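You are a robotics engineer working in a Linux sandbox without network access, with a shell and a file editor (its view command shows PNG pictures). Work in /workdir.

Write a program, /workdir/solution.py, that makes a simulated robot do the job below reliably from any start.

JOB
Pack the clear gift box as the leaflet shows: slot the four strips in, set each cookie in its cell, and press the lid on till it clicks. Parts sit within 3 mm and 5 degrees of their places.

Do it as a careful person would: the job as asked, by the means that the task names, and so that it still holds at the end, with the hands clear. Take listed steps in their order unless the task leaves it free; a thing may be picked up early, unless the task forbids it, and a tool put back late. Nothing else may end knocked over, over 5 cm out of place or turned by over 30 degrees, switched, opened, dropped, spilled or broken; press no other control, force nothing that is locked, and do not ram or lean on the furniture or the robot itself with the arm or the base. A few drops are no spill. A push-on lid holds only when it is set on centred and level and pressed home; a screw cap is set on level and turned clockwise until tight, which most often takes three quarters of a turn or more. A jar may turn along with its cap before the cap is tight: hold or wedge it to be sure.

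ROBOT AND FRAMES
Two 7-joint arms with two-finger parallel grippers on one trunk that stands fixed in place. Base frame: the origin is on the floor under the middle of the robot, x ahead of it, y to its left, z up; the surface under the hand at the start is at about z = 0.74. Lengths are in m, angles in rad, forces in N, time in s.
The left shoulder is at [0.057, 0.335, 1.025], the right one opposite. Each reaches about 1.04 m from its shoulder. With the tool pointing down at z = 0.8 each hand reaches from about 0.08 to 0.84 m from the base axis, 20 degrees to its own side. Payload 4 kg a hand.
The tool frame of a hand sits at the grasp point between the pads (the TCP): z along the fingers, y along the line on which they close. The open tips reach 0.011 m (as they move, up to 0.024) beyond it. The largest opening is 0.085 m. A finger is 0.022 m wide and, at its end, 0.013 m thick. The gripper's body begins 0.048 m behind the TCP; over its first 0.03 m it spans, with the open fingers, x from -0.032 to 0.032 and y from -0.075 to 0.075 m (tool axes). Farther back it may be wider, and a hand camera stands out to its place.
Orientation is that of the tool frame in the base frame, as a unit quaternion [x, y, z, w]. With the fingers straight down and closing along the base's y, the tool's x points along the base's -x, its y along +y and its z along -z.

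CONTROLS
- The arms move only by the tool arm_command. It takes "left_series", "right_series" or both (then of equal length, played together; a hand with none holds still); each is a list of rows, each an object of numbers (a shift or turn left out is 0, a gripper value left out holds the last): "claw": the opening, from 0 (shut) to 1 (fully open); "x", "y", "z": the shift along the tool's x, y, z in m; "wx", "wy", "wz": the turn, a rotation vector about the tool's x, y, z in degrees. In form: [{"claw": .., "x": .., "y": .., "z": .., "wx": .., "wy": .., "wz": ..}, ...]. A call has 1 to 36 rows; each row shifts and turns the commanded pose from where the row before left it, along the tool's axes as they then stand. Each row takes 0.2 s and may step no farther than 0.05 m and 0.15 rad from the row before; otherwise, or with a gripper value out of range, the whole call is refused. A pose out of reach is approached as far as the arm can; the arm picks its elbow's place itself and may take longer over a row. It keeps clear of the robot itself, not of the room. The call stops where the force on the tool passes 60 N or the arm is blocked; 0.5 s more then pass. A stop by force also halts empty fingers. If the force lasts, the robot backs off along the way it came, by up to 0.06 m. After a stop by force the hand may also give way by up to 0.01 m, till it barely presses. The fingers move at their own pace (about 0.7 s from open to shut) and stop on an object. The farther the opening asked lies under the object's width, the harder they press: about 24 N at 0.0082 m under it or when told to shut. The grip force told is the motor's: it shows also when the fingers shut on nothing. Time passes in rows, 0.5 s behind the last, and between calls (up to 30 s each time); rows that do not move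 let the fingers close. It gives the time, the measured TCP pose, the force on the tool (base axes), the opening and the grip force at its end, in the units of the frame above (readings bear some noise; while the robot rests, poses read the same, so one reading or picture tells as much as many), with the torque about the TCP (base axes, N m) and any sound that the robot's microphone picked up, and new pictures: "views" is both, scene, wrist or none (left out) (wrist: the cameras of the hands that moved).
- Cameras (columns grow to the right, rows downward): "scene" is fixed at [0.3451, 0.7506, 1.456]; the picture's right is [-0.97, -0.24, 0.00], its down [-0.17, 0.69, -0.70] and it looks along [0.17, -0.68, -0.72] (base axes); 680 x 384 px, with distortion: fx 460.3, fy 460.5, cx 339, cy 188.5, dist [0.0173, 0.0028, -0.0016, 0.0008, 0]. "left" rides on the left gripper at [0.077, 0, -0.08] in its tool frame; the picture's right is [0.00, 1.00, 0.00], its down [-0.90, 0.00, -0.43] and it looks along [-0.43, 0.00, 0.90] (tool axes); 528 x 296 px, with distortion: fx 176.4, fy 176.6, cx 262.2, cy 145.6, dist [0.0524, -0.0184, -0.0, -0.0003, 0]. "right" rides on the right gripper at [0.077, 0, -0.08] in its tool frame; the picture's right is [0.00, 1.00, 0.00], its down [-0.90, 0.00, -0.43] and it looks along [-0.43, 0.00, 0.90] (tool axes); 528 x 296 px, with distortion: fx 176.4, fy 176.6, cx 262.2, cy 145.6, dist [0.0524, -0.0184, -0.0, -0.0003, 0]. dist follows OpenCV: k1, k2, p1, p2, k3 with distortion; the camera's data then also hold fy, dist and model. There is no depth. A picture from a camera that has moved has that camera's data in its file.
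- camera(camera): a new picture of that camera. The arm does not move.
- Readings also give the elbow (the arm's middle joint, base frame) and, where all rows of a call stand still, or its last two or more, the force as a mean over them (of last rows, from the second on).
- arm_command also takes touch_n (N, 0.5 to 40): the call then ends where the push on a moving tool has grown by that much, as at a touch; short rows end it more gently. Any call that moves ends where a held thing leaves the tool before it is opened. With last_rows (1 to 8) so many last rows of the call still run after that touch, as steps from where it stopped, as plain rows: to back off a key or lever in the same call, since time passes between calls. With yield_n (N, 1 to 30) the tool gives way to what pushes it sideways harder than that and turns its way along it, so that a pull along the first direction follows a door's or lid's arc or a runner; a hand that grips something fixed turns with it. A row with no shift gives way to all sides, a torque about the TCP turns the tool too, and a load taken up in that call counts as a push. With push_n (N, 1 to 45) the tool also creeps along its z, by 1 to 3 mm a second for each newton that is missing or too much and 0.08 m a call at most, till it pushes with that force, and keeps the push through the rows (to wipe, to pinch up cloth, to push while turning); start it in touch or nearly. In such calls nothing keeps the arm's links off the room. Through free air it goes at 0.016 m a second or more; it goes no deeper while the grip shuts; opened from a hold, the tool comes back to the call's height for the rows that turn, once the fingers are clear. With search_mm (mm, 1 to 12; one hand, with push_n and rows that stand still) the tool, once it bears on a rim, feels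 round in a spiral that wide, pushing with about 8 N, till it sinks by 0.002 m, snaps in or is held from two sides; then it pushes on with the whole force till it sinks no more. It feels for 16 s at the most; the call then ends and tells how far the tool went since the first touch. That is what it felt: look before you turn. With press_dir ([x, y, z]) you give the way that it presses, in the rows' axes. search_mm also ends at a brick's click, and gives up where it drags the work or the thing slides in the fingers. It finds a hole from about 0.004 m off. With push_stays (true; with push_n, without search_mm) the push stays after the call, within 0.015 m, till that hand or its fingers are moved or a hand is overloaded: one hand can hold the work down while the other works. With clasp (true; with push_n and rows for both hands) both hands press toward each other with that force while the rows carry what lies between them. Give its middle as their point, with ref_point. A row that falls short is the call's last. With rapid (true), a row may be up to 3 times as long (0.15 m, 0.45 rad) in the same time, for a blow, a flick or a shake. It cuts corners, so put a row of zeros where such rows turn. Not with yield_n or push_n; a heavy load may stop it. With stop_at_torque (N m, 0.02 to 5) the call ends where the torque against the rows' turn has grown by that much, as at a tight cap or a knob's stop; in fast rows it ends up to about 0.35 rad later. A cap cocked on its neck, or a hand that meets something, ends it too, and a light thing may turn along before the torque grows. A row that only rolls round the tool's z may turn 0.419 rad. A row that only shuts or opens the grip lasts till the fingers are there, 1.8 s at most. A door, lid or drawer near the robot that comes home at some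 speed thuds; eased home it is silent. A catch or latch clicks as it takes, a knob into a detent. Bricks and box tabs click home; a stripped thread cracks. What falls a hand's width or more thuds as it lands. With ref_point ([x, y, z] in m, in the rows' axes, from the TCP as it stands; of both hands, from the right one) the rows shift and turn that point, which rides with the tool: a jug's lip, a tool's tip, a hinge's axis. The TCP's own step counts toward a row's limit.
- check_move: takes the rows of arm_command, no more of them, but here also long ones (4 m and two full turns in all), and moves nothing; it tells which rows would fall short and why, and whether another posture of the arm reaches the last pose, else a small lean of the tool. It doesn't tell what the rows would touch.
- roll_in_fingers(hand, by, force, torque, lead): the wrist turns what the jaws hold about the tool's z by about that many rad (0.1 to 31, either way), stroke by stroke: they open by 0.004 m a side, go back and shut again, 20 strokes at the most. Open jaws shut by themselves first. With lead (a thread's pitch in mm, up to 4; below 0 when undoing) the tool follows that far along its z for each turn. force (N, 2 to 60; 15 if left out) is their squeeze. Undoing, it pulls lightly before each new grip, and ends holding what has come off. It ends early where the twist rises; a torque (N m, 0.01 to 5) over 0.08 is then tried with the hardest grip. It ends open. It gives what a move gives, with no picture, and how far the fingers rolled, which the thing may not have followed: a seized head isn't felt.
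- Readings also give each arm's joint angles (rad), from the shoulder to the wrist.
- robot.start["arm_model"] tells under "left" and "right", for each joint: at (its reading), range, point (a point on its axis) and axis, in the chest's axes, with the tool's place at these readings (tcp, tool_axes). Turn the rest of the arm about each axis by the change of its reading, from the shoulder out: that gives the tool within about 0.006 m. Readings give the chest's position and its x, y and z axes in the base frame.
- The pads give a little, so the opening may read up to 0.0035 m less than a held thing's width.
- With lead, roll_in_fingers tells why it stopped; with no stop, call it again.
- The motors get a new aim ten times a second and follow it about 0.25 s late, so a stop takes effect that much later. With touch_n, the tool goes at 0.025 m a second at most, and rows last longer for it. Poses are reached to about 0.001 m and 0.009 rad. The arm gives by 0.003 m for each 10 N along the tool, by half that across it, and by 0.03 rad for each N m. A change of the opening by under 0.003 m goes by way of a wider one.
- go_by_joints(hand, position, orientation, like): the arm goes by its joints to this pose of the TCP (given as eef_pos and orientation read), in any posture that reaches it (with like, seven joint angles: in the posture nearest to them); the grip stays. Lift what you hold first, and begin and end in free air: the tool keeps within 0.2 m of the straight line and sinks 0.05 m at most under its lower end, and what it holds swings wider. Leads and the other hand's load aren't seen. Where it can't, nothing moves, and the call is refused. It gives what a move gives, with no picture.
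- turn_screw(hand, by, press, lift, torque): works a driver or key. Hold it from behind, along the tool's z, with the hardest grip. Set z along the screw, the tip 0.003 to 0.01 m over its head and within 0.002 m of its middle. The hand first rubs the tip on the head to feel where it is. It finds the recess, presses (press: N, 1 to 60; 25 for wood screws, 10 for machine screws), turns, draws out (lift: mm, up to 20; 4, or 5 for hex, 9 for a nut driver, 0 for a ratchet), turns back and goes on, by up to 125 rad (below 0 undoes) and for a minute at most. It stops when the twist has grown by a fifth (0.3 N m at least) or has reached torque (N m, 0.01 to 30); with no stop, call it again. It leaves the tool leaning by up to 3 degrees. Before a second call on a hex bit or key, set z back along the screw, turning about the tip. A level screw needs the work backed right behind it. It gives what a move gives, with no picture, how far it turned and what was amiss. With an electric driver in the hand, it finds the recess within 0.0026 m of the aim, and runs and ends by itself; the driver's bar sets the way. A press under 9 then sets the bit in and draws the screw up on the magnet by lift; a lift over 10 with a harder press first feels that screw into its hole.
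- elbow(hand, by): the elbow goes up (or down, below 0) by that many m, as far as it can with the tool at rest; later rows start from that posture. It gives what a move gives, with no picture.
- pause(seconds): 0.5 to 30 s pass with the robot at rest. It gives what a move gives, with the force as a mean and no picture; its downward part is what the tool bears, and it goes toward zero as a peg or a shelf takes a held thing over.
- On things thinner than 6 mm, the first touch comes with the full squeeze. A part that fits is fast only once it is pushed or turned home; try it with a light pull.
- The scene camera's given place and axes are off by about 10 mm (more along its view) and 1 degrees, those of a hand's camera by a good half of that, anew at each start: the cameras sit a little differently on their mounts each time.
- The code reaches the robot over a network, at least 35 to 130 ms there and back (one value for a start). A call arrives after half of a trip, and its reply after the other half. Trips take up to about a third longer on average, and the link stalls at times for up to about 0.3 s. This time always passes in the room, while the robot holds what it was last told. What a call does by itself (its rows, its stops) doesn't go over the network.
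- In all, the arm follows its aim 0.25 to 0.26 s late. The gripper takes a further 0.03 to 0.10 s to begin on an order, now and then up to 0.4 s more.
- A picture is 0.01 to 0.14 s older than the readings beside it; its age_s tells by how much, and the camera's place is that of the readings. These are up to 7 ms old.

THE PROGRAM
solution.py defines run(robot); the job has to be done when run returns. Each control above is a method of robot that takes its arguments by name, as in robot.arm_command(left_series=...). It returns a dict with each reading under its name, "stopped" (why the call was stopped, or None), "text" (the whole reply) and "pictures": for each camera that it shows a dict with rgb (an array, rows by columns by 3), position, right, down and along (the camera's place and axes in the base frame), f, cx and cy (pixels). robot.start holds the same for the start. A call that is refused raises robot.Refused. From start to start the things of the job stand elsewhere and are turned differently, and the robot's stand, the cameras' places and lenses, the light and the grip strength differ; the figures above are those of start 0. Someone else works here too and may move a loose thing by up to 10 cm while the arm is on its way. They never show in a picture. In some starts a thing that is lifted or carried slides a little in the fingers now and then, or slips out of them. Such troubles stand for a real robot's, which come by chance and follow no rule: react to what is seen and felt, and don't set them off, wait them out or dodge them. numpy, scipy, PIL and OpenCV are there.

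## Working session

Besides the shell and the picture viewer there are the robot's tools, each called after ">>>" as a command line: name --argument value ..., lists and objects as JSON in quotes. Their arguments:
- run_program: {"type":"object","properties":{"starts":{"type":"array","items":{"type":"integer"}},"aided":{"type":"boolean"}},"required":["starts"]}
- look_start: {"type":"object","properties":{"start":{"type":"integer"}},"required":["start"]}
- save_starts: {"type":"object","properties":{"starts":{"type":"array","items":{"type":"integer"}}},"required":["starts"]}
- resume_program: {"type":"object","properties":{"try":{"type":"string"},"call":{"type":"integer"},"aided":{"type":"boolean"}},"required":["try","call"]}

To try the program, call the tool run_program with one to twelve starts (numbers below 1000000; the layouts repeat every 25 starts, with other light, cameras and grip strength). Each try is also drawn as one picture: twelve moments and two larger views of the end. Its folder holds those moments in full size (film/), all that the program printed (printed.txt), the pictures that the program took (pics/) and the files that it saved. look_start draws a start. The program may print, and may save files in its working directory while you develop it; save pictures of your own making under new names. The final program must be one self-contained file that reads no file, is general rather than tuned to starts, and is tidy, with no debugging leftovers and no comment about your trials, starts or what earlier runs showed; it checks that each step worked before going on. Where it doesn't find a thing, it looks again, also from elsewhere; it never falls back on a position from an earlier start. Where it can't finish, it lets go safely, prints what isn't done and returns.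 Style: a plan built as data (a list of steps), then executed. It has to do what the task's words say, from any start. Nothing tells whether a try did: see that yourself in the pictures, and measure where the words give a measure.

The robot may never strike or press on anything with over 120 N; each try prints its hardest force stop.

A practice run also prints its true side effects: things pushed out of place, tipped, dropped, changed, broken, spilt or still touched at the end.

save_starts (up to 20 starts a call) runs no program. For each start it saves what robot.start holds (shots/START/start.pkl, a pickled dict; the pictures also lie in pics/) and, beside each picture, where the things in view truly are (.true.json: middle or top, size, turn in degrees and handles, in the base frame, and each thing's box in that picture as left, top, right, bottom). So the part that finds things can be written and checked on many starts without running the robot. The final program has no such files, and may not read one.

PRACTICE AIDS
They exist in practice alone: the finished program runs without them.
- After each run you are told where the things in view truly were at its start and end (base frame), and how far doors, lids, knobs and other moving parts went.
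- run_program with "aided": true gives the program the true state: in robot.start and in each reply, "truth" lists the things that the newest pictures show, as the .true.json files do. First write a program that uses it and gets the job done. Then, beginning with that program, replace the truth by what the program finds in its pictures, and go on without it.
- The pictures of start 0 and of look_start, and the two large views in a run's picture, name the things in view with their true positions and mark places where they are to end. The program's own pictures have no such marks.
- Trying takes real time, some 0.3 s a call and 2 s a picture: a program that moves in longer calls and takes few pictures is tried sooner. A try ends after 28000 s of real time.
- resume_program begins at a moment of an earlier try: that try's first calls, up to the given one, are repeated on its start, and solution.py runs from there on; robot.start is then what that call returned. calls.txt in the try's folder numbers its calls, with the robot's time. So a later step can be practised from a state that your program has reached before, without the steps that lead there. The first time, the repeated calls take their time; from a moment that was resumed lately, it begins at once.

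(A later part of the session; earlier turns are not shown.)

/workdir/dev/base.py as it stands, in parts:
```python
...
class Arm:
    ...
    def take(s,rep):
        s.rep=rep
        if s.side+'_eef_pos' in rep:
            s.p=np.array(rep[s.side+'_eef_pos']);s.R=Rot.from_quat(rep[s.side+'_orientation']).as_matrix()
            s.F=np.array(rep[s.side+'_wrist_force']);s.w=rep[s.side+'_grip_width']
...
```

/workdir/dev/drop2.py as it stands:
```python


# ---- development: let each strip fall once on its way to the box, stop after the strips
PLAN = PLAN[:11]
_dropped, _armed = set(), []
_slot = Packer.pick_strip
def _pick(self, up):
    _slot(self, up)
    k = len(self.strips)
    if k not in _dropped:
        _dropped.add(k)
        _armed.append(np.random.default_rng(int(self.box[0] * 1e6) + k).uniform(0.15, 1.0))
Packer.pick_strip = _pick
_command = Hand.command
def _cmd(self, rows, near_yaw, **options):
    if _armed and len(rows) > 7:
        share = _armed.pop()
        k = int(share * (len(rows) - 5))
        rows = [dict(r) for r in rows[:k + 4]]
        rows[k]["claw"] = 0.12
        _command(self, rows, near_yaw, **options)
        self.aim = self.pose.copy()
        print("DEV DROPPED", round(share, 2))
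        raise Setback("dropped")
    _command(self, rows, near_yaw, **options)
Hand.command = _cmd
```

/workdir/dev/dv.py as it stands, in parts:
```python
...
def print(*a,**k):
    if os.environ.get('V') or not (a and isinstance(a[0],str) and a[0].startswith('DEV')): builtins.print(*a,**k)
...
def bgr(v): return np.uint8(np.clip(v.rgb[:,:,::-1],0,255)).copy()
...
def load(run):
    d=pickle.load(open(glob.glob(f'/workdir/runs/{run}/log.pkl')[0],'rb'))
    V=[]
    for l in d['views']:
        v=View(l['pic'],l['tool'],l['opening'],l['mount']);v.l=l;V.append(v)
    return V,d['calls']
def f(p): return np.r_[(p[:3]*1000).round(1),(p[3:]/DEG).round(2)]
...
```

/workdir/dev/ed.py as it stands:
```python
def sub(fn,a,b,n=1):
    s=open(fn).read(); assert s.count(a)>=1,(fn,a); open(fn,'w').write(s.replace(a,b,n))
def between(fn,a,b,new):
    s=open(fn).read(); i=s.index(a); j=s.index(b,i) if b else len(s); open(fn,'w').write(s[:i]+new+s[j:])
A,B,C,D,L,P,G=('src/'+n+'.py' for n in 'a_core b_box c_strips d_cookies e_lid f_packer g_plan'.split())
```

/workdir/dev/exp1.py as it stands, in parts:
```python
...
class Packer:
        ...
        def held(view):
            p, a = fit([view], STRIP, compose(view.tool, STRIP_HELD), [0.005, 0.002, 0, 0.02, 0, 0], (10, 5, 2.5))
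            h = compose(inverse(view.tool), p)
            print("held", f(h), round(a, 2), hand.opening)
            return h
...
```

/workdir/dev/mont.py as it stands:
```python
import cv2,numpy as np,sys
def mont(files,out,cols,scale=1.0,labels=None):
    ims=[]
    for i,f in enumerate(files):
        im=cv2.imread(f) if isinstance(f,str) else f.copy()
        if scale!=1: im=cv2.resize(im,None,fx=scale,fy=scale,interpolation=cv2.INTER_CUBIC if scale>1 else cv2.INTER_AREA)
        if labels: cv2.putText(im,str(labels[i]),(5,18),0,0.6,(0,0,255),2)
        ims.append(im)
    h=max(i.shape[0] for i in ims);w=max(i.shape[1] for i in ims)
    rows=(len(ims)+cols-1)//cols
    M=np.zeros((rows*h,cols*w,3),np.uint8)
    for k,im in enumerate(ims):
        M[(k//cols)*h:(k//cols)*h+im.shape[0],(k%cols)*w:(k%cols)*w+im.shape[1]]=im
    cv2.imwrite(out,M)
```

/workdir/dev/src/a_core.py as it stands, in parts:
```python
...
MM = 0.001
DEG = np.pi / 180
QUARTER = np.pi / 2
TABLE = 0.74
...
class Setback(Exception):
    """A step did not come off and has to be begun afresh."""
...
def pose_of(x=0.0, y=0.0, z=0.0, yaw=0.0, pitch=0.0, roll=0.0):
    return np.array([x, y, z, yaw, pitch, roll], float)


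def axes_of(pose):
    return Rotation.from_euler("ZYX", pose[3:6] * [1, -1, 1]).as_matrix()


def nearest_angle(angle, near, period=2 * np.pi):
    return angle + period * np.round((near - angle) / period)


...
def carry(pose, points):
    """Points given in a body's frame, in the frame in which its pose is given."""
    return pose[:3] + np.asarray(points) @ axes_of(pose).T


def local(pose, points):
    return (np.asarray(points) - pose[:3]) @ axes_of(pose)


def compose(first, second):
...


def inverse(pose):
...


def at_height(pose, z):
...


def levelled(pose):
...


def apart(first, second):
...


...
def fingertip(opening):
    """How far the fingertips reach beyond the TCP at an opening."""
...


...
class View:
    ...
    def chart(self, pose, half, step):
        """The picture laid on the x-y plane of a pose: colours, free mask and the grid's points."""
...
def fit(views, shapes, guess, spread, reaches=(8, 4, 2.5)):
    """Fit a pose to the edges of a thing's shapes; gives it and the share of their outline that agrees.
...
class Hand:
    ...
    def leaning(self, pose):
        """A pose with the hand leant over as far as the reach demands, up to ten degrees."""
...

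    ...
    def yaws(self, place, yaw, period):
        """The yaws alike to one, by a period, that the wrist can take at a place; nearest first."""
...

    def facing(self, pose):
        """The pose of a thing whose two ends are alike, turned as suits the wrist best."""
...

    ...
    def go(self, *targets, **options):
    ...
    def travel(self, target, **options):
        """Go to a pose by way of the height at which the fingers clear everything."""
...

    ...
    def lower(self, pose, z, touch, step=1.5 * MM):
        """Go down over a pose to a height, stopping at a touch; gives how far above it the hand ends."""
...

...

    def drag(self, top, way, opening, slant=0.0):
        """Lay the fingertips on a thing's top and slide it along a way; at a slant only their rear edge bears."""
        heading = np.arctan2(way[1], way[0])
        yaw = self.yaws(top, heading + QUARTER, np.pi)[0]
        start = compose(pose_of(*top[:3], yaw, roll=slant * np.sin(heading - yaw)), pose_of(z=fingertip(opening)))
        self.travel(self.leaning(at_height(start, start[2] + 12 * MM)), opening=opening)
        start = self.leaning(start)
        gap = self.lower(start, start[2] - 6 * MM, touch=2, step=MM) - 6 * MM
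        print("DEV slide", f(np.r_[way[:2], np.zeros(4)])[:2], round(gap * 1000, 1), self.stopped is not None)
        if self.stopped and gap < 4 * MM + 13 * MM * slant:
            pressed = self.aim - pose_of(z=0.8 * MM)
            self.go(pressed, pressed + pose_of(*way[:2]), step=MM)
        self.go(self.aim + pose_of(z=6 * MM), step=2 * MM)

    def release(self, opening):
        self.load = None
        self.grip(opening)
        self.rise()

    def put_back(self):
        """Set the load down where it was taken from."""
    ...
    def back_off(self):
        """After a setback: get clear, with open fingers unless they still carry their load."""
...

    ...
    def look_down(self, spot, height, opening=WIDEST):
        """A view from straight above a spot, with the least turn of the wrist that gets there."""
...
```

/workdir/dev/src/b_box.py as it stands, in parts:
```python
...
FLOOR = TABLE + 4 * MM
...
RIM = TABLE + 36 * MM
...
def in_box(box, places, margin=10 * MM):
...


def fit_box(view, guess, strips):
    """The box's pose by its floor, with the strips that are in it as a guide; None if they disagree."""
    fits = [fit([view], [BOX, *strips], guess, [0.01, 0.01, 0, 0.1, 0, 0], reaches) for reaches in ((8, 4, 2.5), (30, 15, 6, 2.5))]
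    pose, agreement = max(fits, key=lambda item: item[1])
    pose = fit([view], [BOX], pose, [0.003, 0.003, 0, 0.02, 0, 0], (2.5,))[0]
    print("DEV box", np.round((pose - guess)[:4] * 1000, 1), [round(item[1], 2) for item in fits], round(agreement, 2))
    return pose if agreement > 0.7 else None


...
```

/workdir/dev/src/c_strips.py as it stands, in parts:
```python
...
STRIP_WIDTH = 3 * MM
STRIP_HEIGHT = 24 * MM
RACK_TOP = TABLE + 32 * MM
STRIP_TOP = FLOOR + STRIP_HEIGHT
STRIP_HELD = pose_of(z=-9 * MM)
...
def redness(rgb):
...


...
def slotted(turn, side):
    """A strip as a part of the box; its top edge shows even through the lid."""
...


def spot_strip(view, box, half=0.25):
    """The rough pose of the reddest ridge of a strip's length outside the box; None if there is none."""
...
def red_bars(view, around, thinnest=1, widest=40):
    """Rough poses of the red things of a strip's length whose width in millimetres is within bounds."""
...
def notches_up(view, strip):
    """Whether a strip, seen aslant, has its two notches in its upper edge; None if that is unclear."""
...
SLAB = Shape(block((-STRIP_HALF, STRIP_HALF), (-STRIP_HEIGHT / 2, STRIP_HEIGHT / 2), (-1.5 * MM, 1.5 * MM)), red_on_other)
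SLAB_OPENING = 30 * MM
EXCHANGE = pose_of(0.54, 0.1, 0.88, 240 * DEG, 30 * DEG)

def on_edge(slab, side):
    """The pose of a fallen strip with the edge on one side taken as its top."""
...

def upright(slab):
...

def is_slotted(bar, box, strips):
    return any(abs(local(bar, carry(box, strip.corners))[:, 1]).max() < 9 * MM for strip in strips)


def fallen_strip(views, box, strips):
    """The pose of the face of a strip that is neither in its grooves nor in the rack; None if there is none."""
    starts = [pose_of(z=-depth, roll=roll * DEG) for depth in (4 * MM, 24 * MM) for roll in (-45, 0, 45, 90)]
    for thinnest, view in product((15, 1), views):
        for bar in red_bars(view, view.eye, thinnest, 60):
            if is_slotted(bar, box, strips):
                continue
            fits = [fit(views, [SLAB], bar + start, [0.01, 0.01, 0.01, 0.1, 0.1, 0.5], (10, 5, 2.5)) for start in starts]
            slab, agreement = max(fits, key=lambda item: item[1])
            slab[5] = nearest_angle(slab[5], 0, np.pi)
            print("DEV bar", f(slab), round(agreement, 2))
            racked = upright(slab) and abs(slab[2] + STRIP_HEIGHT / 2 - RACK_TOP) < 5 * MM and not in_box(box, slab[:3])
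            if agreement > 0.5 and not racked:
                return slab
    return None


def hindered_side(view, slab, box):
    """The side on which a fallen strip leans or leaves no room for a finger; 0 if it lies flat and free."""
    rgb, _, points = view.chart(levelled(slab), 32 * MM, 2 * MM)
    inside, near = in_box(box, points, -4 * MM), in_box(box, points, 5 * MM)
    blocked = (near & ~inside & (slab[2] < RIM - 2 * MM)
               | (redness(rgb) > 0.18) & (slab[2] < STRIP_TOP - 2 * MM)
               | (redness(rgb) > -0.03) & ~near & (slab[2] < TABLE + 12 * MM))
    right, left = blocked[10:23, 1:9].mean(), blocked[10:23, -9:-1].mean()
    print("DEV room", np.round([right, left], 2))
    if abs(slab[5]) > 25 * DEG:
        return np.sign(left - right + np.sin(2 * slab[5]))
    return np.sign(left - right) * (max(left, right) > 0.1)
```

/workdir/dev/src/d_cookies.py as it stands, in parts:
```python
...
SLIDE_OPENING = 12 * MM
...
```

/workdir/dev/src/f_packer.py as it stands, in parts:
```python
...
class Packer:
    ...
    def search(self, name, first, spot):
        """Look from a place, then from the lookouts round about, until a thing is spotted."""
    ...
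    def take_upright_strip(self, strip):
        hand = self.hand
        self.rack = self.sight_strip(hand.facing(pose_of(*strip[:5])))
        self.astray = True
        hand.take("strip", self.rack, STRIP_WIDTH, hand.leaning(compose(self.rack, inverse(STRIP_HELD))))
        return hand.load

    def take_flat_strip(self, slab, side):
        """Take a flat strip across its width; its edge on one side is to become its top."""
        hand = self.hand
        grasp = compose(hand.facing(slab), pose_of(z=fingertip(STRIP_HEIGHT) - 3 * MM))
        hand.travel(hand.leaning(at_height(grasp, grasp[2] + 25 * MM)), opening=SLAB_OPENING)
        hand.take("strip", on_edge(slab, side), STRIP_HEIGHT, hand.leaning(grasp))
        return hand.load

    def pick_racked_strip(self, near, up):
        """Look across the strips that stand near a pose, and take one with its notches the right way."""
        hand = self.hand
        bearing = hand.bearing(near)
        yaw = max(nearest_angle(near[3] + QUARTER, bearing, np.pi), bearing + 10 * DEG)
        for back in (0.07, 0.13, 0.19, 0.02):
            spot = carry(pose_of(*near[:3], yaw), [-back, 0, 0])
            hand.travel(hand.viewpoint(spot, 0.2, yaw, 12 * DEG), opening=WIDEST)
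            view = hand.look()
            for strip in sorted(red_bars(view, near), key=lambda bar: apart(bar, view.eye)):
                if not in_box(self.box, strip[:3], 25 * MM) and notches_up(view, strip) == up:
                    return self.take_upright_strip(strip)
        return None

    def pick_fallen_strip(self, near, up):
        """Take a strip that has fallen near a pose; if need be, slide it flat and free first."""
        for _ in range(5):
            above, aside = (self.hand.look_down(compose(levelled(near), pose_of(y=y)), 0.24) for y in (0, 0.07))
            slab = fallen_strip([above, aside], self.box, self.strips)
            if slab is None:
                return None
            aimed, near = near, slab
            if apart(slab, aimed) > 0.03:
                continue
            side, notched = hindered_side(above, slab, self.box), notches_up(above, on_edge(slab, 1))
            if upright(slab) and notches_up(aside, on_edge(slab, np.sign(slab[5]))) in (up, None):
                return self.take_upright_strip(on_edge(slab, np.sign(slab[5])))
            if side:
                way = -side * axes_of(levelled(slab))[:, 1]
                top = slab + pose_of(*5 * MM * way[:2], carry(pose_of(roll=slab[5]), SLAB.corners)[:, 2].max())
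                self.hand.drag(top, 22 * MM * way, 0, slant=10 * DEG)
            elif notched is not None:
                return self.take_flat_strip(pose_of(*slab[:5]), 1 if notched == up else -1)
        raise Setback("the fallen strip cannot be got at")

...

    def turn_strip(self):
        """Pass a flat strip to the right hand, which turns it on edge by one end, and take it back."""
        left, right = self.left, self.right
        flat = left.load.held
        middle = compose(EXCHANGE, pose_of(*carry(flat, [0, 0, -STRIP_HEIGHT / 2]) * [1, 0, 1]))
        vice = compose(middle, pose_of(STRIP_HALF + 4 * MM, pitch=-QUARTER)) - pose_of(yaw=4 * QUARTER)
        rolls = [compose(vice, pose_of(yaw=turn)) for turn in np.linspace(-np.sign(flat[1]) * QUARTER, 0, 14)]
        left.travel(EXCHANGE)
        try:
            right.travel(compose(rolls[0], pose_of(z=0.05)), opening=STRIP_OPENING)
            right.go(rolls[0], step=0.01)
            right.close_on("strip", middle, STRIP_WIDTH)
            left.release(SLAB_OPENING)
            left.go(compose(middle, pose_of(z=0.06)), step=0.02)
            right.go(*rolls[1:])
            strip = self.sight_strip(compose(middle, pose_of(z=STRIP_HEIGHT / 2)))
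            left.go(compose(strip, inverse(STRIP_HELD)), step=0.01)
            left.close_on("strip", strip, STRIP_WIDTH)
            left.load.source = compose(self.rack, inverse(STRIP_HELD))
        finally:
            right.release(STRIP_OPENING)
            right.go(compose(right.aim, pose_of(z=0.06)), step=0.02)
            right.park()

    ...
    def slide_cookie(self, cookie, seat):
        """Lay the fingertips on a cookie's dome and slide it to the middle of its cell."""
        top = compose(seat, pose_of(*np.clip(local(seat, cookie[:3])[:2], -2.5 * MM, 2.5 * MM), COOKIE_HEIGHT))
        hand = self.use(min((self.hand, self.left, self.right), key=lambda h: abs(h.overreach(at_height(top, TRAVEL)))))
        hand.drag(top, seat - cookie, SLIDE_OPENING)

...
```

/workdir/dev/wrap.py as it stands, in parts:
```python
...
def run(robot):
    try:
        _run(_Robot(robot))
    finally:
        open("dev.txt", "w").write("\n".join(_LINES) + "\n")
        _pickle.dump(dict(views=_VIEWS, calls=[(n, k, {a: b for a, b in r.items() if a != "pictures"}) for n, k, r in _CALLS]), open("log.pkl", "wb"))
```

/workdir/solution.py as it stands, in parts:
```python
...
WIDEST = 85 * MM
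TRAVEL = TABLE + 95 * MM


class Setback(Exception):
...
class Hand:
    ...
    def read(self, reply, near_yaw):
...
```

```bash
cd /workdir/dev; cat > e1.py <<'E'
from ed import *
between(A,'    def drag(','    def release','''    def drag(self, top, way, opening, turn):
        """Lay the fingertips on a thing's top and slide it along a way, with the hand at a turn to that way."""
        yaw = self.yaws(top, np.arctan2(way[1], way[0]) + turn, np.pi)[0]
        start = pose_of(*top[:2], top[2] + fingertip(opening), yaw)
        self.travel(self.leaning(at_height(start, start[2] + 12 * MM)), opening=opening)
        start = self.leaning(start)
        gap = self.lower(start, start[2] - 7 * MM, touch=2, step=MM) - 7 * MM
        print("DEV slide", f(np.r_[way[:2], np.zeros(4)])[:2], round(gap * 1000, 1), self.stopped is not None)
        if self.stopped and gap < 5 * MM:
            pressed = self.aim - pose_of(z=0.8 * MM)
            self.go(pressed, pressed + pose_of(*way[:2]), step=MM)
        self.go(self.aim + pose_of(z=6 * MM), step=2 * MM)

''')
sub(P,"hand.drag(top, seat - cookie, SLIDE_OPENING)","hand.drag(top, seat - cookie, SLIDE_OPENING, QUARTER)")
sub(C,"EXCHANGE =","SLAB_GRASPS = np.array([0, 12, -12, 30, -30, 55, -55]) * MM\nEXCHANGE =")
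between(C,'def fallen_strip',None,'''def fallen_strip(views, box, strips):
    """The pose of the face of a strip that is neither in its grooves nor in the rack; None if there is none."""
    starts = [pose_of(z=-depth, roll=roll * DEG) for depth in (4 * MM, 24 * MM) for roll in (-45, 0, 45, 90)]
    bars, best = [], (None, 0.6)
    for thinnest, view in product((15, 1), views):
        bars += [bar for bar in red_bars(view, view.eye, thinnest, 60)
                 if not is_slotted(bar, box, strips) and all(apart(bar, known) > 8 * MM for known in bars)]
    for bar in bars:
        fits = [fit(views, [SLAB], bar + start, [0.01, 0.01, 0.01, 0.1, 0.1, 0.5], (10, 5, 2.5)) for start in starts]
        slab, agreement = max(fits, key=lambda item: item[1])
        slab[5] = nearest_angle(slab[5], 0, np.pi)
        print("DEV bar", f(slab), round(agreement, 2))
        racked = upright(slab) and abs(slab[2] + STRIP_HEIGHT / 2 - RACK_TOP) < 5 * MM and not in_box(box, slab[:3])
        if agreement > best[1] and not racked:
            best = slab, agreement
    return best[0]


def crowding(view, slab, box, strips):
    """For each grasp along a fallen strip, what share of the room for a finger is taken on its right and left."""
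    face = pose_of(*slab[:5])
    rgb, _, points = view.chart(face, 70 * MM, 2 * MM)
    (x, y, _), z, spots = local(face, points).transpose(2, 0, 1), points[..., 2], local(box, points)
    flare = 5 * MM + 0.2 * (RIM - z)
    near = in_box(box, points, 2 * MM + flare)
    taken = near & ~in_box(box, points, 2 * MM - flare) & (z < RIM - MM)
    taken |= ~near & (z < STRIP_TOP) & (redness(rgb) > np.where(z < TABLE + 12 * MM, -0.03, 0.18))
    for strip in strips:
        taken |= (abs(spots - strip.corners.mean(0) + [0, 0, 3 * MM]) < np.ptp(strip.corners, axis=0) / 2 + 2 * MM).all(-1)
    return np.array([[taken[(abs(x - along) < 13 * MM) & (abs(y - side * 23 * MM) < 7.5 * MM)].mean()
                      for side in (-1, 1)] for along in SLAB_GRASPS])


''')
between(P,'    def take_flat_strip','    def pick_racked_strip','''    def take_flat_strip(self, slab, side, along):
        """Take a flat strip across its width, some way from its middle; its edge on one side is to become its top."""
        hand = self.hand
        grasp = hand.facing(compose(pose_of(*slab[:5]), pose_of(along, 0, SLAB_DEPTH)))
        hand.travel(hand.leaning(compose(grasp, pose_of(z=25 * MM * np.cos(slab[4])))), opening=SLAB_OPENING)
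        hand.take("strip", on_edge(pose_of(*slab[:5]), side), STRIP_HEIGHT, hand.leaning(grasp))

    def rest_strip(self):
        """Lay a flat strip across a corner of the box's rim, where its middle is free; gives its pose."""
        hand = self.hand
        yaw = hand.yaws(self.box, self.box[3] + QUARTER / 2, QUARTER)[0]
        slab = compose(pose_of(*self.box[:2], RIM + STRIP_WIDTH / 2, yaw), pose_of(y=56 * MM))
        hand.load.source = compose(slab, pose_of(-hand.load.held[0], 0, SLAB_DEPTH))
        hand.put_back()
        return slab

''')
sub(P,"hand.travel(hand.leaning(compose(grasp, pose_of(z=25 * MM * np.cos(slab[4])))), opening=SLAB_OPENING)","hand.travel(hand.leaning(at_height(grasp, grasp[2] + 25 * MM)), opening=SLAB_OPENING)")
sub(C,"SLAB_GRASPS =","SLAB_DEPTH = fingertip(STRIP_HEIGHT) - 3 * MM\nSLAB_GRASPS =")
between(P,'    def pick_fallen_strip','    def turn_strip','''    def get_at_strip(self, slab, views, up):
        """Take a fallen strip by its middle, or else move it to where that is easier; gives its pose."""
        side = np.copysign(1, slab[5])
        notched = notches_up(views[-1] if upright(slab) else views[0], on_edge(slab, side))
        taken = crowding(views[0], slab, self.box, self.strips)
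        grasp = (taken.max(1) + 1.5 * abs(SLAB_GRASPS)).argmin()
        print("DEV room", notched, SLAB_GRASPS[grasp], taken[grasp].round(2), taken.mean(0).round(2))
        try:
            if upright(slab) and notched == up:
                return self.take_upright_strip(on_edge(slab, side))
            if abs(slab[5]) < 25 * DEG and taken[grasp].max() < 0.2:
                self.take_flat_strip(slab, side if notched == up else -side, SLAB_GRASPS[grasp])
                return self.rest_strip() if notched is None or abs(SLAB_GRASPS[grasp]) > 15 * MM else slab
        except Setback:
            self.hand.back_off()
        right, left = taken.mean(0)
        lean = np.sin(2 * slab[5]) * (abs(slab[5]) >= 25 * DEG)
        way = np.copysign(1, right - left - lean) * axes_of(levelled(slab))[:, 1]
        top = slab + pose_of(*4 * MM * way[:2], carry(pose_of(roll=slab[5]), SLAB.corners)[:, 2].max())
        self.hand.drag(top, 22 * MM * way, 0, 0)
        return slab + pose_of(*15 * MM * way[:2])

    def pick_fallen_strip(self, places, up):
        """Look from some places for a strip that has fallen, and take it."""
        hand = self.hand
        for _ in range(6):
            views = [hand.look_down(place, 0.24) for place in places]
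            slab = fallen_strip(views, self.box, self.strips)
            if slab is None:
                return None
            views.sort(key=lambda view: apart(slab, view.eye))
            if apart(slab, views[0].eye) < 0.04:
                slab = self.get_at_strip(slab, views, up)
            if hand.load:
                return hand.load
            places = beside(slab)
        raise Setback("the fallen strip cannot be got at")

    def pick_strip(self, up):
        """Take the strip that was dropped on the way from the rack to the box, or else one from the rack."""
        def pick_near(near):
            if near is None:
                return None
            return self.rack is not None and self.pick_fallen_strip(beside(near), up) or self.pick_racked_strip(near, up)

        if self.astray and self.pick_fallen_strip(np.linspace(self.rack, self.box, 4), up):
            return
        if self.rack is None or not self.pick_racked_strip(self.rack, up):
            self.search("strip", self.box + pose_of(0.1, 0.05), lambda view, _: pick_near(spot_strip(view, self.box)))

''')
sub(C,'def is_slotted','''def beside(strip):
    """Places on either side of a strip and right at it."""
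    return [compose(levelled(strip), pose_of(y=y)) for y in (-0.07, 0.07, 0)]


def is_slotted''')
sub(P,'''        hand.take("strip", self.rack, STRIP_WIDTH, hand.leaning(compose(self.rack, inverse(STRIP_HELD))))
        return hand.load''','''        hand.take("strip", self.rack, STRIP_WIDTH, hand.leaning(compose(self.rack, inverse(STRIP_HELD))))
        return self.rack''')
sub(P,'''                    return self.take_upright_strip(strip)
        return None''','''                    self.take_upright_strip(strip)
                    return hand.load
        return None''')
sub(B,"[round(item[1], 2) for item in fits], ","*[round(item[1], 2) for item in fits], ")
E
python e1.py; cat > t10.py <<'E'
from dv import *
for run,ns,box,st in (('029_start51',(56,58),pose_of(.358,-.011,FLOOR,0),[]),('029_start54',(110,112),pose_of(.373,.056,FLOOR,-23*DEG),[slotted(QUARTER,1)]),('029_start57',(56,58),pose_of(.482,.073,FLOOR,-4*DEG),[]),('029_start57',(147,149),pose_of(.462,.07,FLOOR,4*DEG),[])):
    V,C=load(run)
    vs=[v for v in V if v.l['n'] in ns]
    t=time.time();s=fallen_strip(vs,box,st);print(time.time()-t)
    print(crowding(vs[0],s,box,st).T.round(2))
E
V=1 python t10.py
```

```text
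DEV bar [464.1   67.3  741.2   95.71  -0.42  10.16] 0.96
DEV bar [554.   110.2  759.6  104.17  -0.24  87.79] 0.87
DEV bar [586.4  118.7  759.5  103.86  -0.44  87.93] 0.86
DEV bar [618.2  126.8  759.6  104.09  -0.2   86.39] 0.87
5.1996235847473145
[[0.   0.   0.   0.   0.   0.   0.  ]
 [0.98 0.62 0.92 0.04 0.81 0.14 0.66]]
DEV bar [380.9   77.7  765.1   60.77  14.03   8.63] 0.93
1.5268285274505615
[[0.   0.   0.   0.   0.   0.   0.  ]
 [0.34 0.12 0.45 0.   0.45 0.   0.44]]
DEV bar [589.6  156.4  746.7   85.02   0.86 -26.06] 0.97
DEV bar [649.8  186.6  760.2   87.33   0.    88.21] 0.86
DEV bar [683.1  185.1  760.1   86.99  -0.39  88.08] 0.85
DEV bar [716.1  183.6  760.    87.04  -0.33  87.31] 0.86
5.194870471954346
[[0.81 0.6  0.93 0.27 0.68 0.51 0.  ]
 [0.46 0.   0.92 0.   1.   0.   1.  ]]
DEV bar [650.3  186.5  759.9   87.31  -0.04  88.33] 0.87
DEV bar [683.7  185.1  759.8   87.11  -0.18  88.05] 0.85
DEV bar [716.8  183.5  759.7   87.15  -0.18  87.38] 0.86
DEV bar [573.3  157.4  741.7   79.77   0.12  12.33] 0.94
5.387704372406006
[[0.   0.02 0.   0.1  0.   0.31 0.  ]
 [0.23 0.06 0.45 0.   0.73 0.   1.  ]]
```

```bash
cd /workdir/dev; cat > e1.py <<'E'
from ed import *
sub(P,"hand.leaning(at_height(grasp, grasp[2] + 25 * MM)), opening=SLAB_OPENING","hand.leaning(at_height(grasp, RIM + 40 * MM)), opening=SLAB_OPENING")
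sub(A,"self.travel(self.leaning(at_height(start, start[2] + 12 * MM)), opening=opening)","self.travel(self.leaning(at_height(start, max(start[2] + 12 * MM, HOVER))), opening=opening)")
sub(A,"TRAVEL = TABLE + 95 * MM\n","TRAVEL = TABLE + 95 * MM\nHOVER = TABLE + 66 * MM\n")
sub(P,"hand.leaning(at_height(grasp, RIM + 40 * MM)), opening=SLAB_OPENING","hand.leaning(at_height(grasp, max(grasp[2] + 15 * MM, HOVER))), opening=SLAB_OPENING")
sub(P,'''inverse(STRIP_HELD))))
        return self.rack''','''inverse(STRIP_HELD))))''')
sub(P,'''                return self.take_upright_strip(on_edge(slab, side))
''','''                self.take_upright_strip(on_edge(slab, side))
                return slab
''')
sub('wrap.py','''        _pickle.dump(dict(views''','''        for v in _VIEWS: v["pic"] = dict(v["pic"], rgb=cv2.imencode(".png", np.uint8(v["pic"]["rgb"]))[1])
        _pickle.dump(dict(views''')
sub('dv.py','''    for l in d['views']:
''','''    for l in d['views']:
        if np.ndim(l['pic']['rgb'])<3: l['pic']['rgb']=cv2.imdecode(l['pic']['rgb'],1)
''')
E
python e1.py; cat src/*.py wrap.py drop2.py > ../solution.py; python -c "import ast;ast.parse(open('../solution.py').read())"; cat > sm.sh <<'E'
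#!/bin/bash
for d in "$@"; do echo "== $d"; grep -E "bar|room|slide|slot in.*:|pressed|grip" ../runs/$d/dev.txt | sed 's/  */ /g; s/slot in the.*, notches [a-z]*://; s/pressed \([-0-9.]*\).*/PRESSED \1/; s/grip strip.*\] \(0[.0-9]*\) .*/grip \1/' | awk '!/ bar / || ($0 !~ /(7(5[6-9]|6[0-3])[.0-9]*) [-0-9.]+ [-0-9.]+ -?8[0-9]/)' | cut -c1-60 | tr '\n' '|' | cut -c1-${N:-1500}; echo; done
E
```

```text
(no output)
```

>>> run_program --starts '[66,51,54,57,58,53,55,56]' --aided true

```text
start 66: the program ran to its end; ended at 864 s after 416 calls; force stops 0; side effects: none; picture: runs/030_start66/film.png
truly, at the start (base frame, m): clear gift box middle [0.503, 0.126, 0.758], turned 175.0 degrees; red divider strip middle [0.663, 0.232, 0.76], turned -101.0 degrees; red divider strip middle [0.696, 0.226, 0.76], turned -101.0 degrees; red divider strip middle [0.728, 0.22, 0.76], turned -101.0 degrees; red divider strip middle [0.76, 0.213, 0.76], turned -101.0 degrees; white sugar cookie middle [0.413, -0.107, 0.753], turned 69.0 degrees; yellow pineapple cookie middle [0.681, -0.028, 0.757], turned -2.0 degrees; yellow pineapple cookie middle [0.654, -0.179, 0.753], turned -180.0 degrees; yellow pineapple cookie middle [0.765, 0.07, 0.753], turned -58.0 degrees; yellow pineapple cookie middle [0.755, -0.198, 0.753], turned -134.0 degrees; brown cocoa cookie middle [0.577, -0.174, 0.753], turned 66.0 degrees; brown cocoa cookie middle [0.738, -0.066, 0.757], turned -50.0 degrees; brown cocoa cookie middle [0.601, -0.023, 0.757], turned -17.0 degrees; brown cocoa cookie middle [0.659, 0.057, 0.753], turned 46.0 degrees; clear square lid middle [0.516, 0.337, 0.76], turned 171.0 degrees; yellow fluted disc middle [0.497, -0.281, 0.761], turned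 -90.0 degrees
truly, at the end (base frame, m): clear gift box middle [0.505, 0.127, 0.758], turned 175.0 degrees; red divider strip middle [0.532, 0.124, 0.756], turned -95.0 degrees; red divider strip middle [0.479, 0.129, 0.756], turned -95.0 degrees; red divider strip middle [0.503, 0.1, 0.756], turned -5.0 degrees; red divider strip middle [0.507, 0.153, 0.756], turned 175.0 degrees; white sugar cookie middle [0.413, -0.107, 0.753], turned 69.0 degrees; yellow pineapple cookie middle [0.681, -0.028, 0.757], turned -2.0 degrees; yellow pineapple cookie middle [0.654, -0.179, 0.753], turned -180.0 degrees; yellow pineapple cookie middle [0.765, 0.07, 0.753], turned -58.0 degrees; yellow pineapple cookie middle [0.755, -0.198, 0.753], turned -134.0 degrees; brown cocoa cookie middle [0.577, -0.174, 0.753], turned 66.0 degrees; brown cocoa cookie middle [0.738, -0.066, 0.757], turned -50.0 degrees; brown cocoa cookie middle [0.601, -0.023, 0.757], turned -17.0 degrees; brown cocoa cookie middle [0.659, 0.057, 0.753], turned 46.0 degrees; clear square lid middle [0.516, 0.337, 0.76], turned 171.0 degrees; green dotted ring middle [0.497, -0.453, 0.765], turned -90.0 degrees
49 slot in the near strip, notches up: dropped
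122 slot in the far strip, notches up: the fallen strip cannot be got at
169 slot in the far strip, notches up: the fallen strip cannot be got at
216 slot in the far strip, notches up: the fallen strip cannot be got at
269 slot in the far strip, notches up: dropped
340 slot in the left strip, notches down: dropped
377 slot in the right strip, notches down: dropped
416 The box is packed and shut.

start 51: the program ran to its end; ended at 846 s after 400 calls; force stops 0; side effects: none; picture: runs/030_start51/film.png
truly, at the start (base frame, m): clear gift box middle [0.358, -0.011, 0.758], turned -90.0 degrees; red divider strip middle [0.521, 0.102, 0.76], turned -76.0 degrees; red divider strip middle [0.553, 0.11, 0.76], turned -76.0 degrees; red divider strip middle [0.585, 0.118, 0.76], turned -76.0 degrees; red divider strip middle [0.617, 0.127, 0.76], turned -76.0 degrees; white sugar cookie middle [0.499, -0.011, 0.753], turned 19.0 degrees; yellow pineapple cookie middle [0.565, -0.187, 0.757], turned -25.0 degrees; yellow pineapple cookie middle [0.381, -0.21, 0.757], turned 165.0 degrees; yellow pineapple cookie middle [0.329, -0.327, 0.753], turned -138.0 degrees; yellow pineapple cookie middle [0.452, -0.181, 0.757], turned -130.0 degrees; brown cocoa cookie middle [0.264, -0.259, 0.753], turned 110.0 degrees; brown cocoa cookie middle [0.725, -0.28, 0.753], turned -175.0 degrees; brown cocoa cookie middle [0.512, -0.331, 0.753], turned 151.0 degrees; brown cocoa cookie middle [0.636, -0.327, 0.753], turned -167.0 degrees; clear square lid middle [0.361, 0.188, 0.76], turned -96.0 degrees; long cookie tray middle [0.458, -0.207, 0.744], turned -90.0 degrees
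truly, at the end (base frame, m): yellow pineapple cookie middle [0.565, -0.187, 0.757], turned -25.0 degrees; yellow pineapple cookie middle [0.329, -0.327, 0.753], turned -138.0 degrees; brown cocoa cookie middle [0.725, -0.28, 0.753], turned -175.0 degrees; brown cocoa cookie middle [0.512, -0.331, 0.753], turned 151.0 degrees; brown cocoa cookie middle [0.636, -0.327, 0.753], turned -167.0 degrees; clear square lid middle [0.361, 0.188, 0.76], turned -96.0 degrees; yellow fluted disc middle [0.347, -0.431, 0.761], turned -90.0 degrees; yellow fluted disc middle [0.347, -0.517, 0.761], turned -90.0 degrees; blue grooved ring middle [0.433, -0.431, 0.765], turned -90.0 degrees; cocoa dough round middle [0.338, 0.464, 0.758], turned -90.0 degrees; cocoa dough round middle [0.413, 0.464, 0.758], turned -90.0 degrees; yellow fluted disc middle [0.433, -0.517, 0.761], turned -90.0 degrees; press foot ring middle [0.378, 0.589, 0.752], turned -90.0 degrees; small white board middle [0.413, 0.464, 0.743], turned -90.0 degrees; wooden peg board middle [0.433, -0.517, 0.751], turned -90.0 degrees; green dotted ring middle [0.347, -0.603, 0.765], turned -90.0 degrees
49 slot in the near strip, notches up: dropped
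100 slot in the far strip, notches up: dropped
156 slot in the left strip, notches down: dropped
206 slot in the left strip, notches down: the strip does not go into its grooves
259 slot in the right strip, notches down: dropped
294 slot in the right strip, notches down: no strip was found
329 slot in the right strip, notches down: no strip was found
364 slot in the right strip, notches down: no strip was found
399 slot in the right strip, notches down: no strip was found
400 Not done: slot in the right strip, notches down; press down the right strip, notches down

start 54: the program ran to its end; ended at 1062 s after 561 calls; force stops 0; side effects: none; picture: runs/030_start54/film.png
truly, at the start (base frame, m): clear gift box middle [0.373, 0.056, 0.758], turned -113.0 degrees; red divider strip middle [0.528, 0.182, 0.76], turned -108.0 degrees; red divider strip middle [0.56, 0.172, 0.76], turned -108.0 degrees; red divider strip middle [0.591, 0.162, 0.76], turned -108.0 degrees; red divider strip middle [0.623, 0.152, 0.76], turned -108.0 degrees; white sugar cookie middle [0.262, -0.09, 0.753], turned -108.0 degrees; yellow pineapple cookie middle [0.548, -0.202, 0.757], turned 31.0 degrees; yellow pineapple cookie middle [0.462, -0.18, 0.757], turned 98.0 degrees; yellow pineapple cookie middle [0.725, -0.189, 0.753], turned 96.0 degrees; yellow pineapple cookie middle [0.577, 0.019, 0.753], turned 135.0 degrees; brown cocoa cookie middle [0.395, -0.122, 0.757], turned 66.0 degrees; brown cocoa cookie middle [0.346, -0.273, 0.753], turned 109.0 degrees; brown cocoa cookie middle [0.65, -0.012, 0.753], turned 125.0 degrees; brown cocoa cookie middle [0.437, -0.272, 0.753], turned -68.0 degrees; clear square lid middle [0.38, 0.274, 0.76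], turned 175.0 degrees; long cookie tray middle [0.458, -0.157, 0.744], turned -90.0 degrees
truly, at the end (base frame, m): clear gift box middle [0.374, 0.056, 0.758], turned -113.0 degrees; red divider strip middle [0.35, 0.066, 0.756], turned -113.0 degrees; white sugar cookie middle [0.262, -0.09, 0.753], turned -108.0 degrees; yellow pineapple cookie middle [0.548, -0.202, 0.757], turned 31.0 degrees; yellow pineapple cookie middle [0.462, -0.18, 0.757], turned 98.0 degrees; yellow pineapple cookie middle [0.725, -0.189, 0.753], turned 96.0 degrees; yellow pineapple cookie middle [0.577, 0.019, 0.753], turned 135.0 degrees; brown cocoa cookie middle [0.395, -0.122, 0.757], turned 66.0 degrees; brown cocoa cookie middle [0.346, -0.273, 0.753], turned 109.0 degrees; brown cocoa cookie middle [0.65, -0.012, 0.753], turned 125.0 degrees; brown cocoa cookie middle [0.437, -0.272, 0.753], turned -68.0 degrees; clear square lid middle [0.38, 0.274, 0.76], turned 175.0 degrees; yellow fluted disc middle [0.347, -0.467, 0.761], turned -90.0 degrees; yellow fluted disc middle [0.433, -0.467, 0.761], turned -90.0 degrees; yellow fluted disc middle [0.347, -0.381, 0.761], turned -90.0 degrees; green dotted ring middle [0.347, -0.553, 0.765], turned -90.0 degrees
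49 slot in the near strip, notches up: dropped
172 slot in the far strip, notches up: no strip was found
269 slot in the far strip, notches up: no strip was found
366 slot in the far strip, notches up: no strip was found
463 slot in the far strip, notches up: no strip was found
560 slot in the far strip, notches up: no strip was found
561 Not done: slot in the far strip, notches up; press down the far strip, notches up; slot in the left strip, notches down; press down the left strip, no

start 57: the program ran to its end; ended at 746 s after 346 calls; force stops 0; side effects: none; picture: runs/030_start57/film.png
truly, at the start (base frame, m): clear gift box middle [0.482, 0.073, 0.758], turned -4.0 degrees; red divider strip middle [0.616, 0.188, 0.76], turned -92.0 degrees; red divider strip middle [0.649, 0.187, 0.76], turned -92.0 degrees; red divider strip middle [0.682, 0.185, 0.76], turned -92.0 degrees; red divider strip middle [0.715, 0.184, 0.76], turned -92.0 degrees; white sugar cookie middle [0.66, -0.305, 0.753], turned -69.0 degrees; yellow pineapple cookie middle [0.395, -0.257, 0.753], turned 90.0 degrees; yellow pineapple cookie middle [0.61, -0.023, 0.753], turned 151.0 degrees; yellow pineapple cookie middle [0.416, -0.111, 0.757], turned 172.0 degrees; yellow pineapple cookie middle [0.707, -0.045, 0.753], turned -79.0 degrees; brown cocoa cookie middle [0.531, -0.296, 0.753], turned 105.0 degrees; brown cocoa cookie middle [0.464, -0.303, 0.753], turned -178.0 degrees; brown cocoa cookie middle [0.498, -0.127, 0.757], turned 121.0 degrees; brown cocoa cookie middle [0.762, -0.023, 0.753], turned 98.0 degrees; clear square lid middle [0.495, 0.29, 0.76], turned -90.0 degrees; blue grooved ring middle [0.533, -0.381, 0.765], turned -90.0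 degrees
truly, at the end (base frame, m): clear gift box middle [0.488, 0.073, 0.758], turned -4.0 degrees; red divider strip middle [0.461, 0.075, 0.756], turned -94.0 degrees; red divider strip middle [0.514, 0.071, 0.756], turned -94.0 degrees; red divider strip middle [0.489, 0.1, 0.756], turned -4.0 degrees; red divider strip middle [0.461, 0.077, 0.784], turned -6.0 degrees; white sugar cookie middle [0.66, -0.305, 0.753], turned -69.0 degrees; yellow pineapple cookie middle [0.395, -0.257, 0.753], turned 90.0 degrees; yellow pineapple cookie middle [0.61, -0.023, 0.753], turned 151.0 degrees; yellow pineapple cookie middle [0.416, -0.111, 0.757], turned 172.0 degrees; yellow pineapple cookie middle [0.707, -0.045, 0.753], turned -79.0 degrees; brown cocoa cookie middle [0.531, -0.296, 0.753], turned 105.0 degrees; brown cocoa cookie middle [0.464, -0.303, 0.753], turned -178.0 degrees; brown cocoa cookie middle [0.498, -0.127, 0.757], turned 121.0 degrees; brown cocoa cookie middle [0.762, -0.023, 0.753], turned 98.0 degrees; clear square lid middle [0.495, 0.29, 0.76], turned -90.0 degrees; cocoa dough round middle [0.438, 0.514, 0.758], turned -90.0 degrees
49 slot in the near strip, notches up: dropped
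95 slot in the far strip, notches up: dropped
172 slot in the left strip, notches down: dropped
205 slot in the right strip, notches down: dropped
240 slot in the right strip, notches down: no strip was found
275 slot in the right strip, notches down: no strip was found
310 slot in the right strip, notches down: no strip was found
345 slot in the right strip, notches down: no strip was found
346 Not done: slot in the right strip, notches down; press down the right strip, notches down

start 58: the program ran to its end; ended at 549 s after 243 calls; force stops 0; side effects: none; picture: runs/030_start58/film.png
truly, at the start (base frame, m): clear gift box middle [0.372, 0.076, 0.758], turned -98.0 degrees; red divider strip middle [0.55, 0.126, 0.76], turned -86.0 degrees; red divider strip middle [0.583, 0.129, 0.76], turned -86.0 degrees; red divider strip middle [0.616, 0.131, 0.76], turned -86.0 degrees; red divider strip middle [0.649, 0.133, 0.76], turned -86.0 degrees; white sugar cookie middle [0.522, -0.122, 0.757], turned -113.0 degrees; yellow pineapple cookie middle [0.439, -0.279, 0.753], turned 162.0 degrees; yellow pineapple cookie middle [0.35, -0.199, 0.757], turned -153.0 degrees; yellow pineapple cookie middle [0.607, -0.292, 0.753], turned -99.0 degrees; yellow pineapple cookie middle [0.677, -0.163, 0.753], turned 137.0 degrees; brown cocoa cookie middle [0.271, -0.208, 0.753], turned 107.0 degrees; brown cocoa cookie middle [0.524, -0.289, 0.753], turned 119.0 degrees; brown cocoa cookie middle [0.317, -0.276, 0.753], turned -6.0 degrees; brown cocoa cookie middle [0.519, -0.018, 0.753], turned 80.0 degrees; clear square lid middle [0.416, 0.31, 0.76], turned 10.0 degrees; blue grooved ring middle [0.433, -0.381, 0.765], turned -90.0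 degrees
truly, at the end (base frame, m): clear gift box middle [0.374, 0.07, 0.758], turned -97.0 degrees; red divider strip middle [0.347, 0.072, 0.756], turned -97.0 degrees; red divider strip middle [0.4, 0.066, 0.756], turned -97.0 degrees; red divider strip middle [0.555, 0.047, 0.762], turned 50.0 degrees; red divider strip middle [0.648, 0.134, 0.76], turned -86.0 degrees; white sugar cookie middle [0.522, -0.122, 0.757], turned -113.0 degrees; yellow pineapple cookie middle [0.439, -0.279, 0.753], turned 162.0 degrees; yellow pineapple cookie middle [0.35, -0.199, 0.757], turned -153.0 degrees; yellow pineapple cookie middle [0.607, -0.292, 0.753], turned -99.0 degrees; yellow pineapple cookie middle [0.677, -0.163, 0.753], turned 137.0 degrees; brown cocoa cookie middle [0.271, -0.208, 0.753], turned 107.0 degrees; brown cocoa cookie middle [0.524, -0.289, 0.753], turned 119.0 degrees; brown cocoa cookie middle [0.317, -0.276, 0.753], turned -6.0 degrees; brown cocoa cookie middle [0.519, -0.018, 0.753], turned 80.0 degrees; clear square lid middle [0.416, 0.31, 0.76], turned 10.0 degrees; yellow fluted disc middle [0.347, -0.467, 0.761], turned -90.0 degrees
49 slot in the near strip, notches up: dropped
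109 slot in the far strip, notches up: dropped
161 slot in the left strip, notches down: dropped
181 slot in the left strip, notches down: the box has shifted
214 slot in the left strip, notches down: the strip does not go into its grooves
232 slot in the left strip, notches down: the right arm was stopped: stopped in row 10 (left hand): the held thing left the tool; the commanded pose is no
238 slot in the left strip, notches down: the right arm fell short
243 Not done: slot in the left strip, notches down; press down the left strip, notches down; slot in the right strip, notches down; press down the right s

start 53: the program ran to its end; ended at 1002 s after 491 calls; force stops 0; side effects: none; picture: runs/030_start53/film.png
truly, at the start (base frame, m): 
truly, at the end (base frame, m): clear gift box middle [0.527, 0.083, 0.758], turned -99.0 degrees; red divider strip middle [0.558, 0.117, 0.777], turned -94.0 degrees; red divider strip middle [0.5, 0.087, 0.756], turned -99.0 degrees; red divider strip middle [0.763, 0.205, 0.76], turned -87.0 degrees; red divider strip middle [0.796, 0.207, 0.76], turned -87.0 degrees; white sugar cookie middle [0.825, -0.093, 0.753], turned 174.0 degrees; yellow pineapple cookie middle [0.677, 0.078, 0.753], turned -22.0 degrees; yellow pineapple cookie middle [0.896, -0.096, 0.753], turned -136.0 degrees; yellow pineapple cookie middle [0.728, -0.216, 0.753], turned -131.0 degrees; yellow pineapple cookie middle [0.549, -0.14, 0.757], turned -30.0 degrees; brown cocoa cookie middle [0.451, -0.219, 0.753], turned 112.0 degrees; brown cocoa cookie middle [0.657, -0.071, 0.757], turned -164.0 degrees; brown cocoa cookie middle [0.572, -0.231, 0.753], turned 85.0 degrees; brown cocoa cookie middle [0.78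, 0.037, 0.753], turned 14.0 degrees; clear square lid middle [0.541, 0.337, 0.76], turned -24.0 degrees; green dotted ring middle [0.497, -0.503, 0.765], turned -90.0 degrees
49 slot in the near strip, notches up: dropped
158 slot in the far strip, notches up: no strip was found
241 slot in the far strip, notches up: no strip was found
324 slot in the far strip, notches up: no strip was found
407 slot in the far strip, notches up: no strip was found
490 slot in the far strip, notches up: no strip was found
491 Not done: slot in the far strip, notches up; press down the far strip, notches up; slot in the left strip, notches down; press down the left strip, no

start 55: the program ran to its end; ended at 712 s after 329 calls; force stops 0; side effects: none; picture: runs/030_start55/film.png
truly, at the start (base frame, m): 
truly, at the end (base frame, m): clear gift box middle [0.354, 0.077, 0.758], turned -91.0 degrees; red divider strip middle [0.328, 0.077, 0.756], turned -91.0 degrees; red divider strip middle [0.381, 0.076, 0.756], turned -91.0 degrees; red divider strip middle [0.355, 0.103, 0.756], turned 179.0 degrees; red divider strip middle [0.42, 0.096, 0.786], turned -167.0 degrees; white sugar cookie middle [0.379, -0.233, 0.753], turned 141.0 degrees; yellow pineapple cookie middle [0.38, -0.141, 0.757], turned 70.0 degrees; yellow pineapple cookie middle [0.291, -0.222, 0.753], turned -82.0 degrees; yellow pineapple cookie middle [0.556, -0.108, 0.757], turned -23.0 degrees; yellow pineapple cookie middle [0.525, -0.229, 0.753], turned 98.0 degrees; brown cocoa cookie middle [0.273, -0.106, 0.753], turned 109.0 degrees; brown cocoa cookie middle [0.502, 0.04, 0.753], turned -146.0 degrees; brown cocoa cookie middle [0.617, 0.013, 0.753], turned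 9.0 degrees; brown cocoa cookie middle [0.597, -0.284, 0.753], turned 112.0 degrees; clear square lid middle [0.379, 0.34, 0.76], turned -122.0 degrees; green dotted ring middle [0.347, -0.503, 0.765], turned -90.0 degrees
49 slot in the near strip, notches up: dropped
95 slot in the far strip, notches up: dropped
155 slot in the left strip, notches down: dropped
188 slot in the right strip, notches down: dropped
223 slot in the right strip, notches down: no strip was found
258 slot in the right strip, notches down: no strip was found
293 slot in the right strip, notches down: no strip was found
328 slot in the right strip, notches down: no strip was found
329 Not done: slot in the right strip, notches down; press down the right strip, notches down

start 56: the program ran to its end; ended at 725 s after 330 calls; force stops 0; side effects: none; picture: runs/030_start56/film.png
truly, at the start (base frame, m): 
truly, at the end (base frame, m): clear gift box middle [0.409, 0.024, 0.758], turned -93.0 degrees; red divider strip middle [0.382, 0.026, 0.756], turned -93.0 degrees; red divider strip middle [0.435, 0.023, 0.756], turned -93.0 degrees; red divider strip middle [0.41, 0.05, 0.756], turned -3.0 degrees; red divider strip middle [0.407, -0.002, 0.756], turned -3.0 degrees; white sugar cookie middle [0.453, -0.296, 0.753], turned 41.0 degrees; yellow pineapple cookie middle [0.463, -0.136, 0.757], turned 42.0 degrees; yellow pineapple cookie middle [0.679, -0.002, 0.753], turned -66.0 degrees; brown cocoa cookie middle [0.628, -0.301, 0.753], turned 88.0 degrees; brown cocoa cookie middle [0.712, -0.177, 0.753], turned -9.0 degrees; brown cocoa cookie middle [0.567, -0.296, 0.753], turned -123.0 degrees; brown cocoa cookie middle [0.472, -0.204, 0.757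], turned -11.0 degrees; clear square lid middle [0.414, 0.247, 0.76], turned -81.0 degrees; yellow fluted disc middle [0.397, -0.467, 0.761], turned -90.0 degrees; yellow fluted disc middle [0.397, -0.381, 0.761], turned -90.0 degrees; green dotted ring middle [0.397, -0.553, 0.765], turned -90.0 degrees
53 slot in the near strip, notches up: dropped
99 slot in the far strip, notches up: dropped
151 slot in the far strip, notches up: the strip does not go into its grooves
192 slot in the left strip, notches down: dropped
240 slot in the left strip, notches down: the strip does not go into its grooves
291 slot in the right strip, notches down: dropped
330 The box is packed and shut.
```

```bash
cd /workdir/dev; cp -r src src_v6; for s in 66 54 53; do echo == $s; awk '$1>49 && $1<135' ../runs/030_start$s/dev.txt | grep -E "bar|room|slide|:|grip|DROP|pressed" | sed 's/  */ /g' | awk '!/ bar / || ($0 !~ /(7(5[6-9]|6[0-3])[.0-9]*) [-0-9.]+ [-0-9.]+ -?8[0-9]/)' | cut -c1-64 | head -14| tr '\n' '|'; echo; done; cat > t10.py <<'E'
from dv import *
ims=[]
for run,n0,k in (('030_start54',85,3),('030_start53',85,3),('030_start57',205,2),('030_start55',188,2),('030_start51',259,2),('030_start66',90,1)):
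    V,C=load(run)
    ims+=[bgr([v for v in V if v.l['n']>n0 and 'pick_fallen_strip' in v.l['where']][k])]
cv2.imwrite('/tmp/a.png',np.vstack([np.hstack(ims[:2]),np.hstack(ims[2:4]),np.hstack(ims[4:])]))
E
python t10.py
```

```text
== 66
 64 grip strip [-0. -0.3 -9. -0. 0. -0. ] 0.0028 [-0.4 0.3 0.7]| 76 pressed 0.1 [0.1 0.2 0.5]| 92 bar [500.7 154.2 774. 86.7 13.5 -88.6] 0.89| 98 bar [739.2 219.8 755.3 81.1 3.1 54.9] 0.87| 98 bar [503. 153. 775.9 86. 14.5 87.2] 0.79|104 bar [501. 154.4 774.3 86.7 13.6 -88.3] 0.91|110 bar [738.8 219.1 755.6 81.4 3.5 55.1] 0.88|116 bar [500.8 154.5 774.3 86.7 13.5 -88.4] 0.92|122 bar [737.3 218.6 757.6 80.6 2.4 55. ] 0.88|122 bar [503. 153.1 775.8 86. 14.4 87.4] 0.79|122 slot in the far strip, notches up: the fallen strip cannot b|
== 54
 64 grip strip [-0.1 -0.3 -8.8 -0. -0. -0. ] 0.0028 [-0.1 0.8 0.| 76 pressed 0.6 [0.6 1.7 1.5]|
== 53
 64 grip strip [ 0.1 0.3 -9.3 0. -0. 0. ] 0.0027 [0.4 0.6 0.7]| 76 pressed 0.4 [0.2 0.3 1.3]|
```

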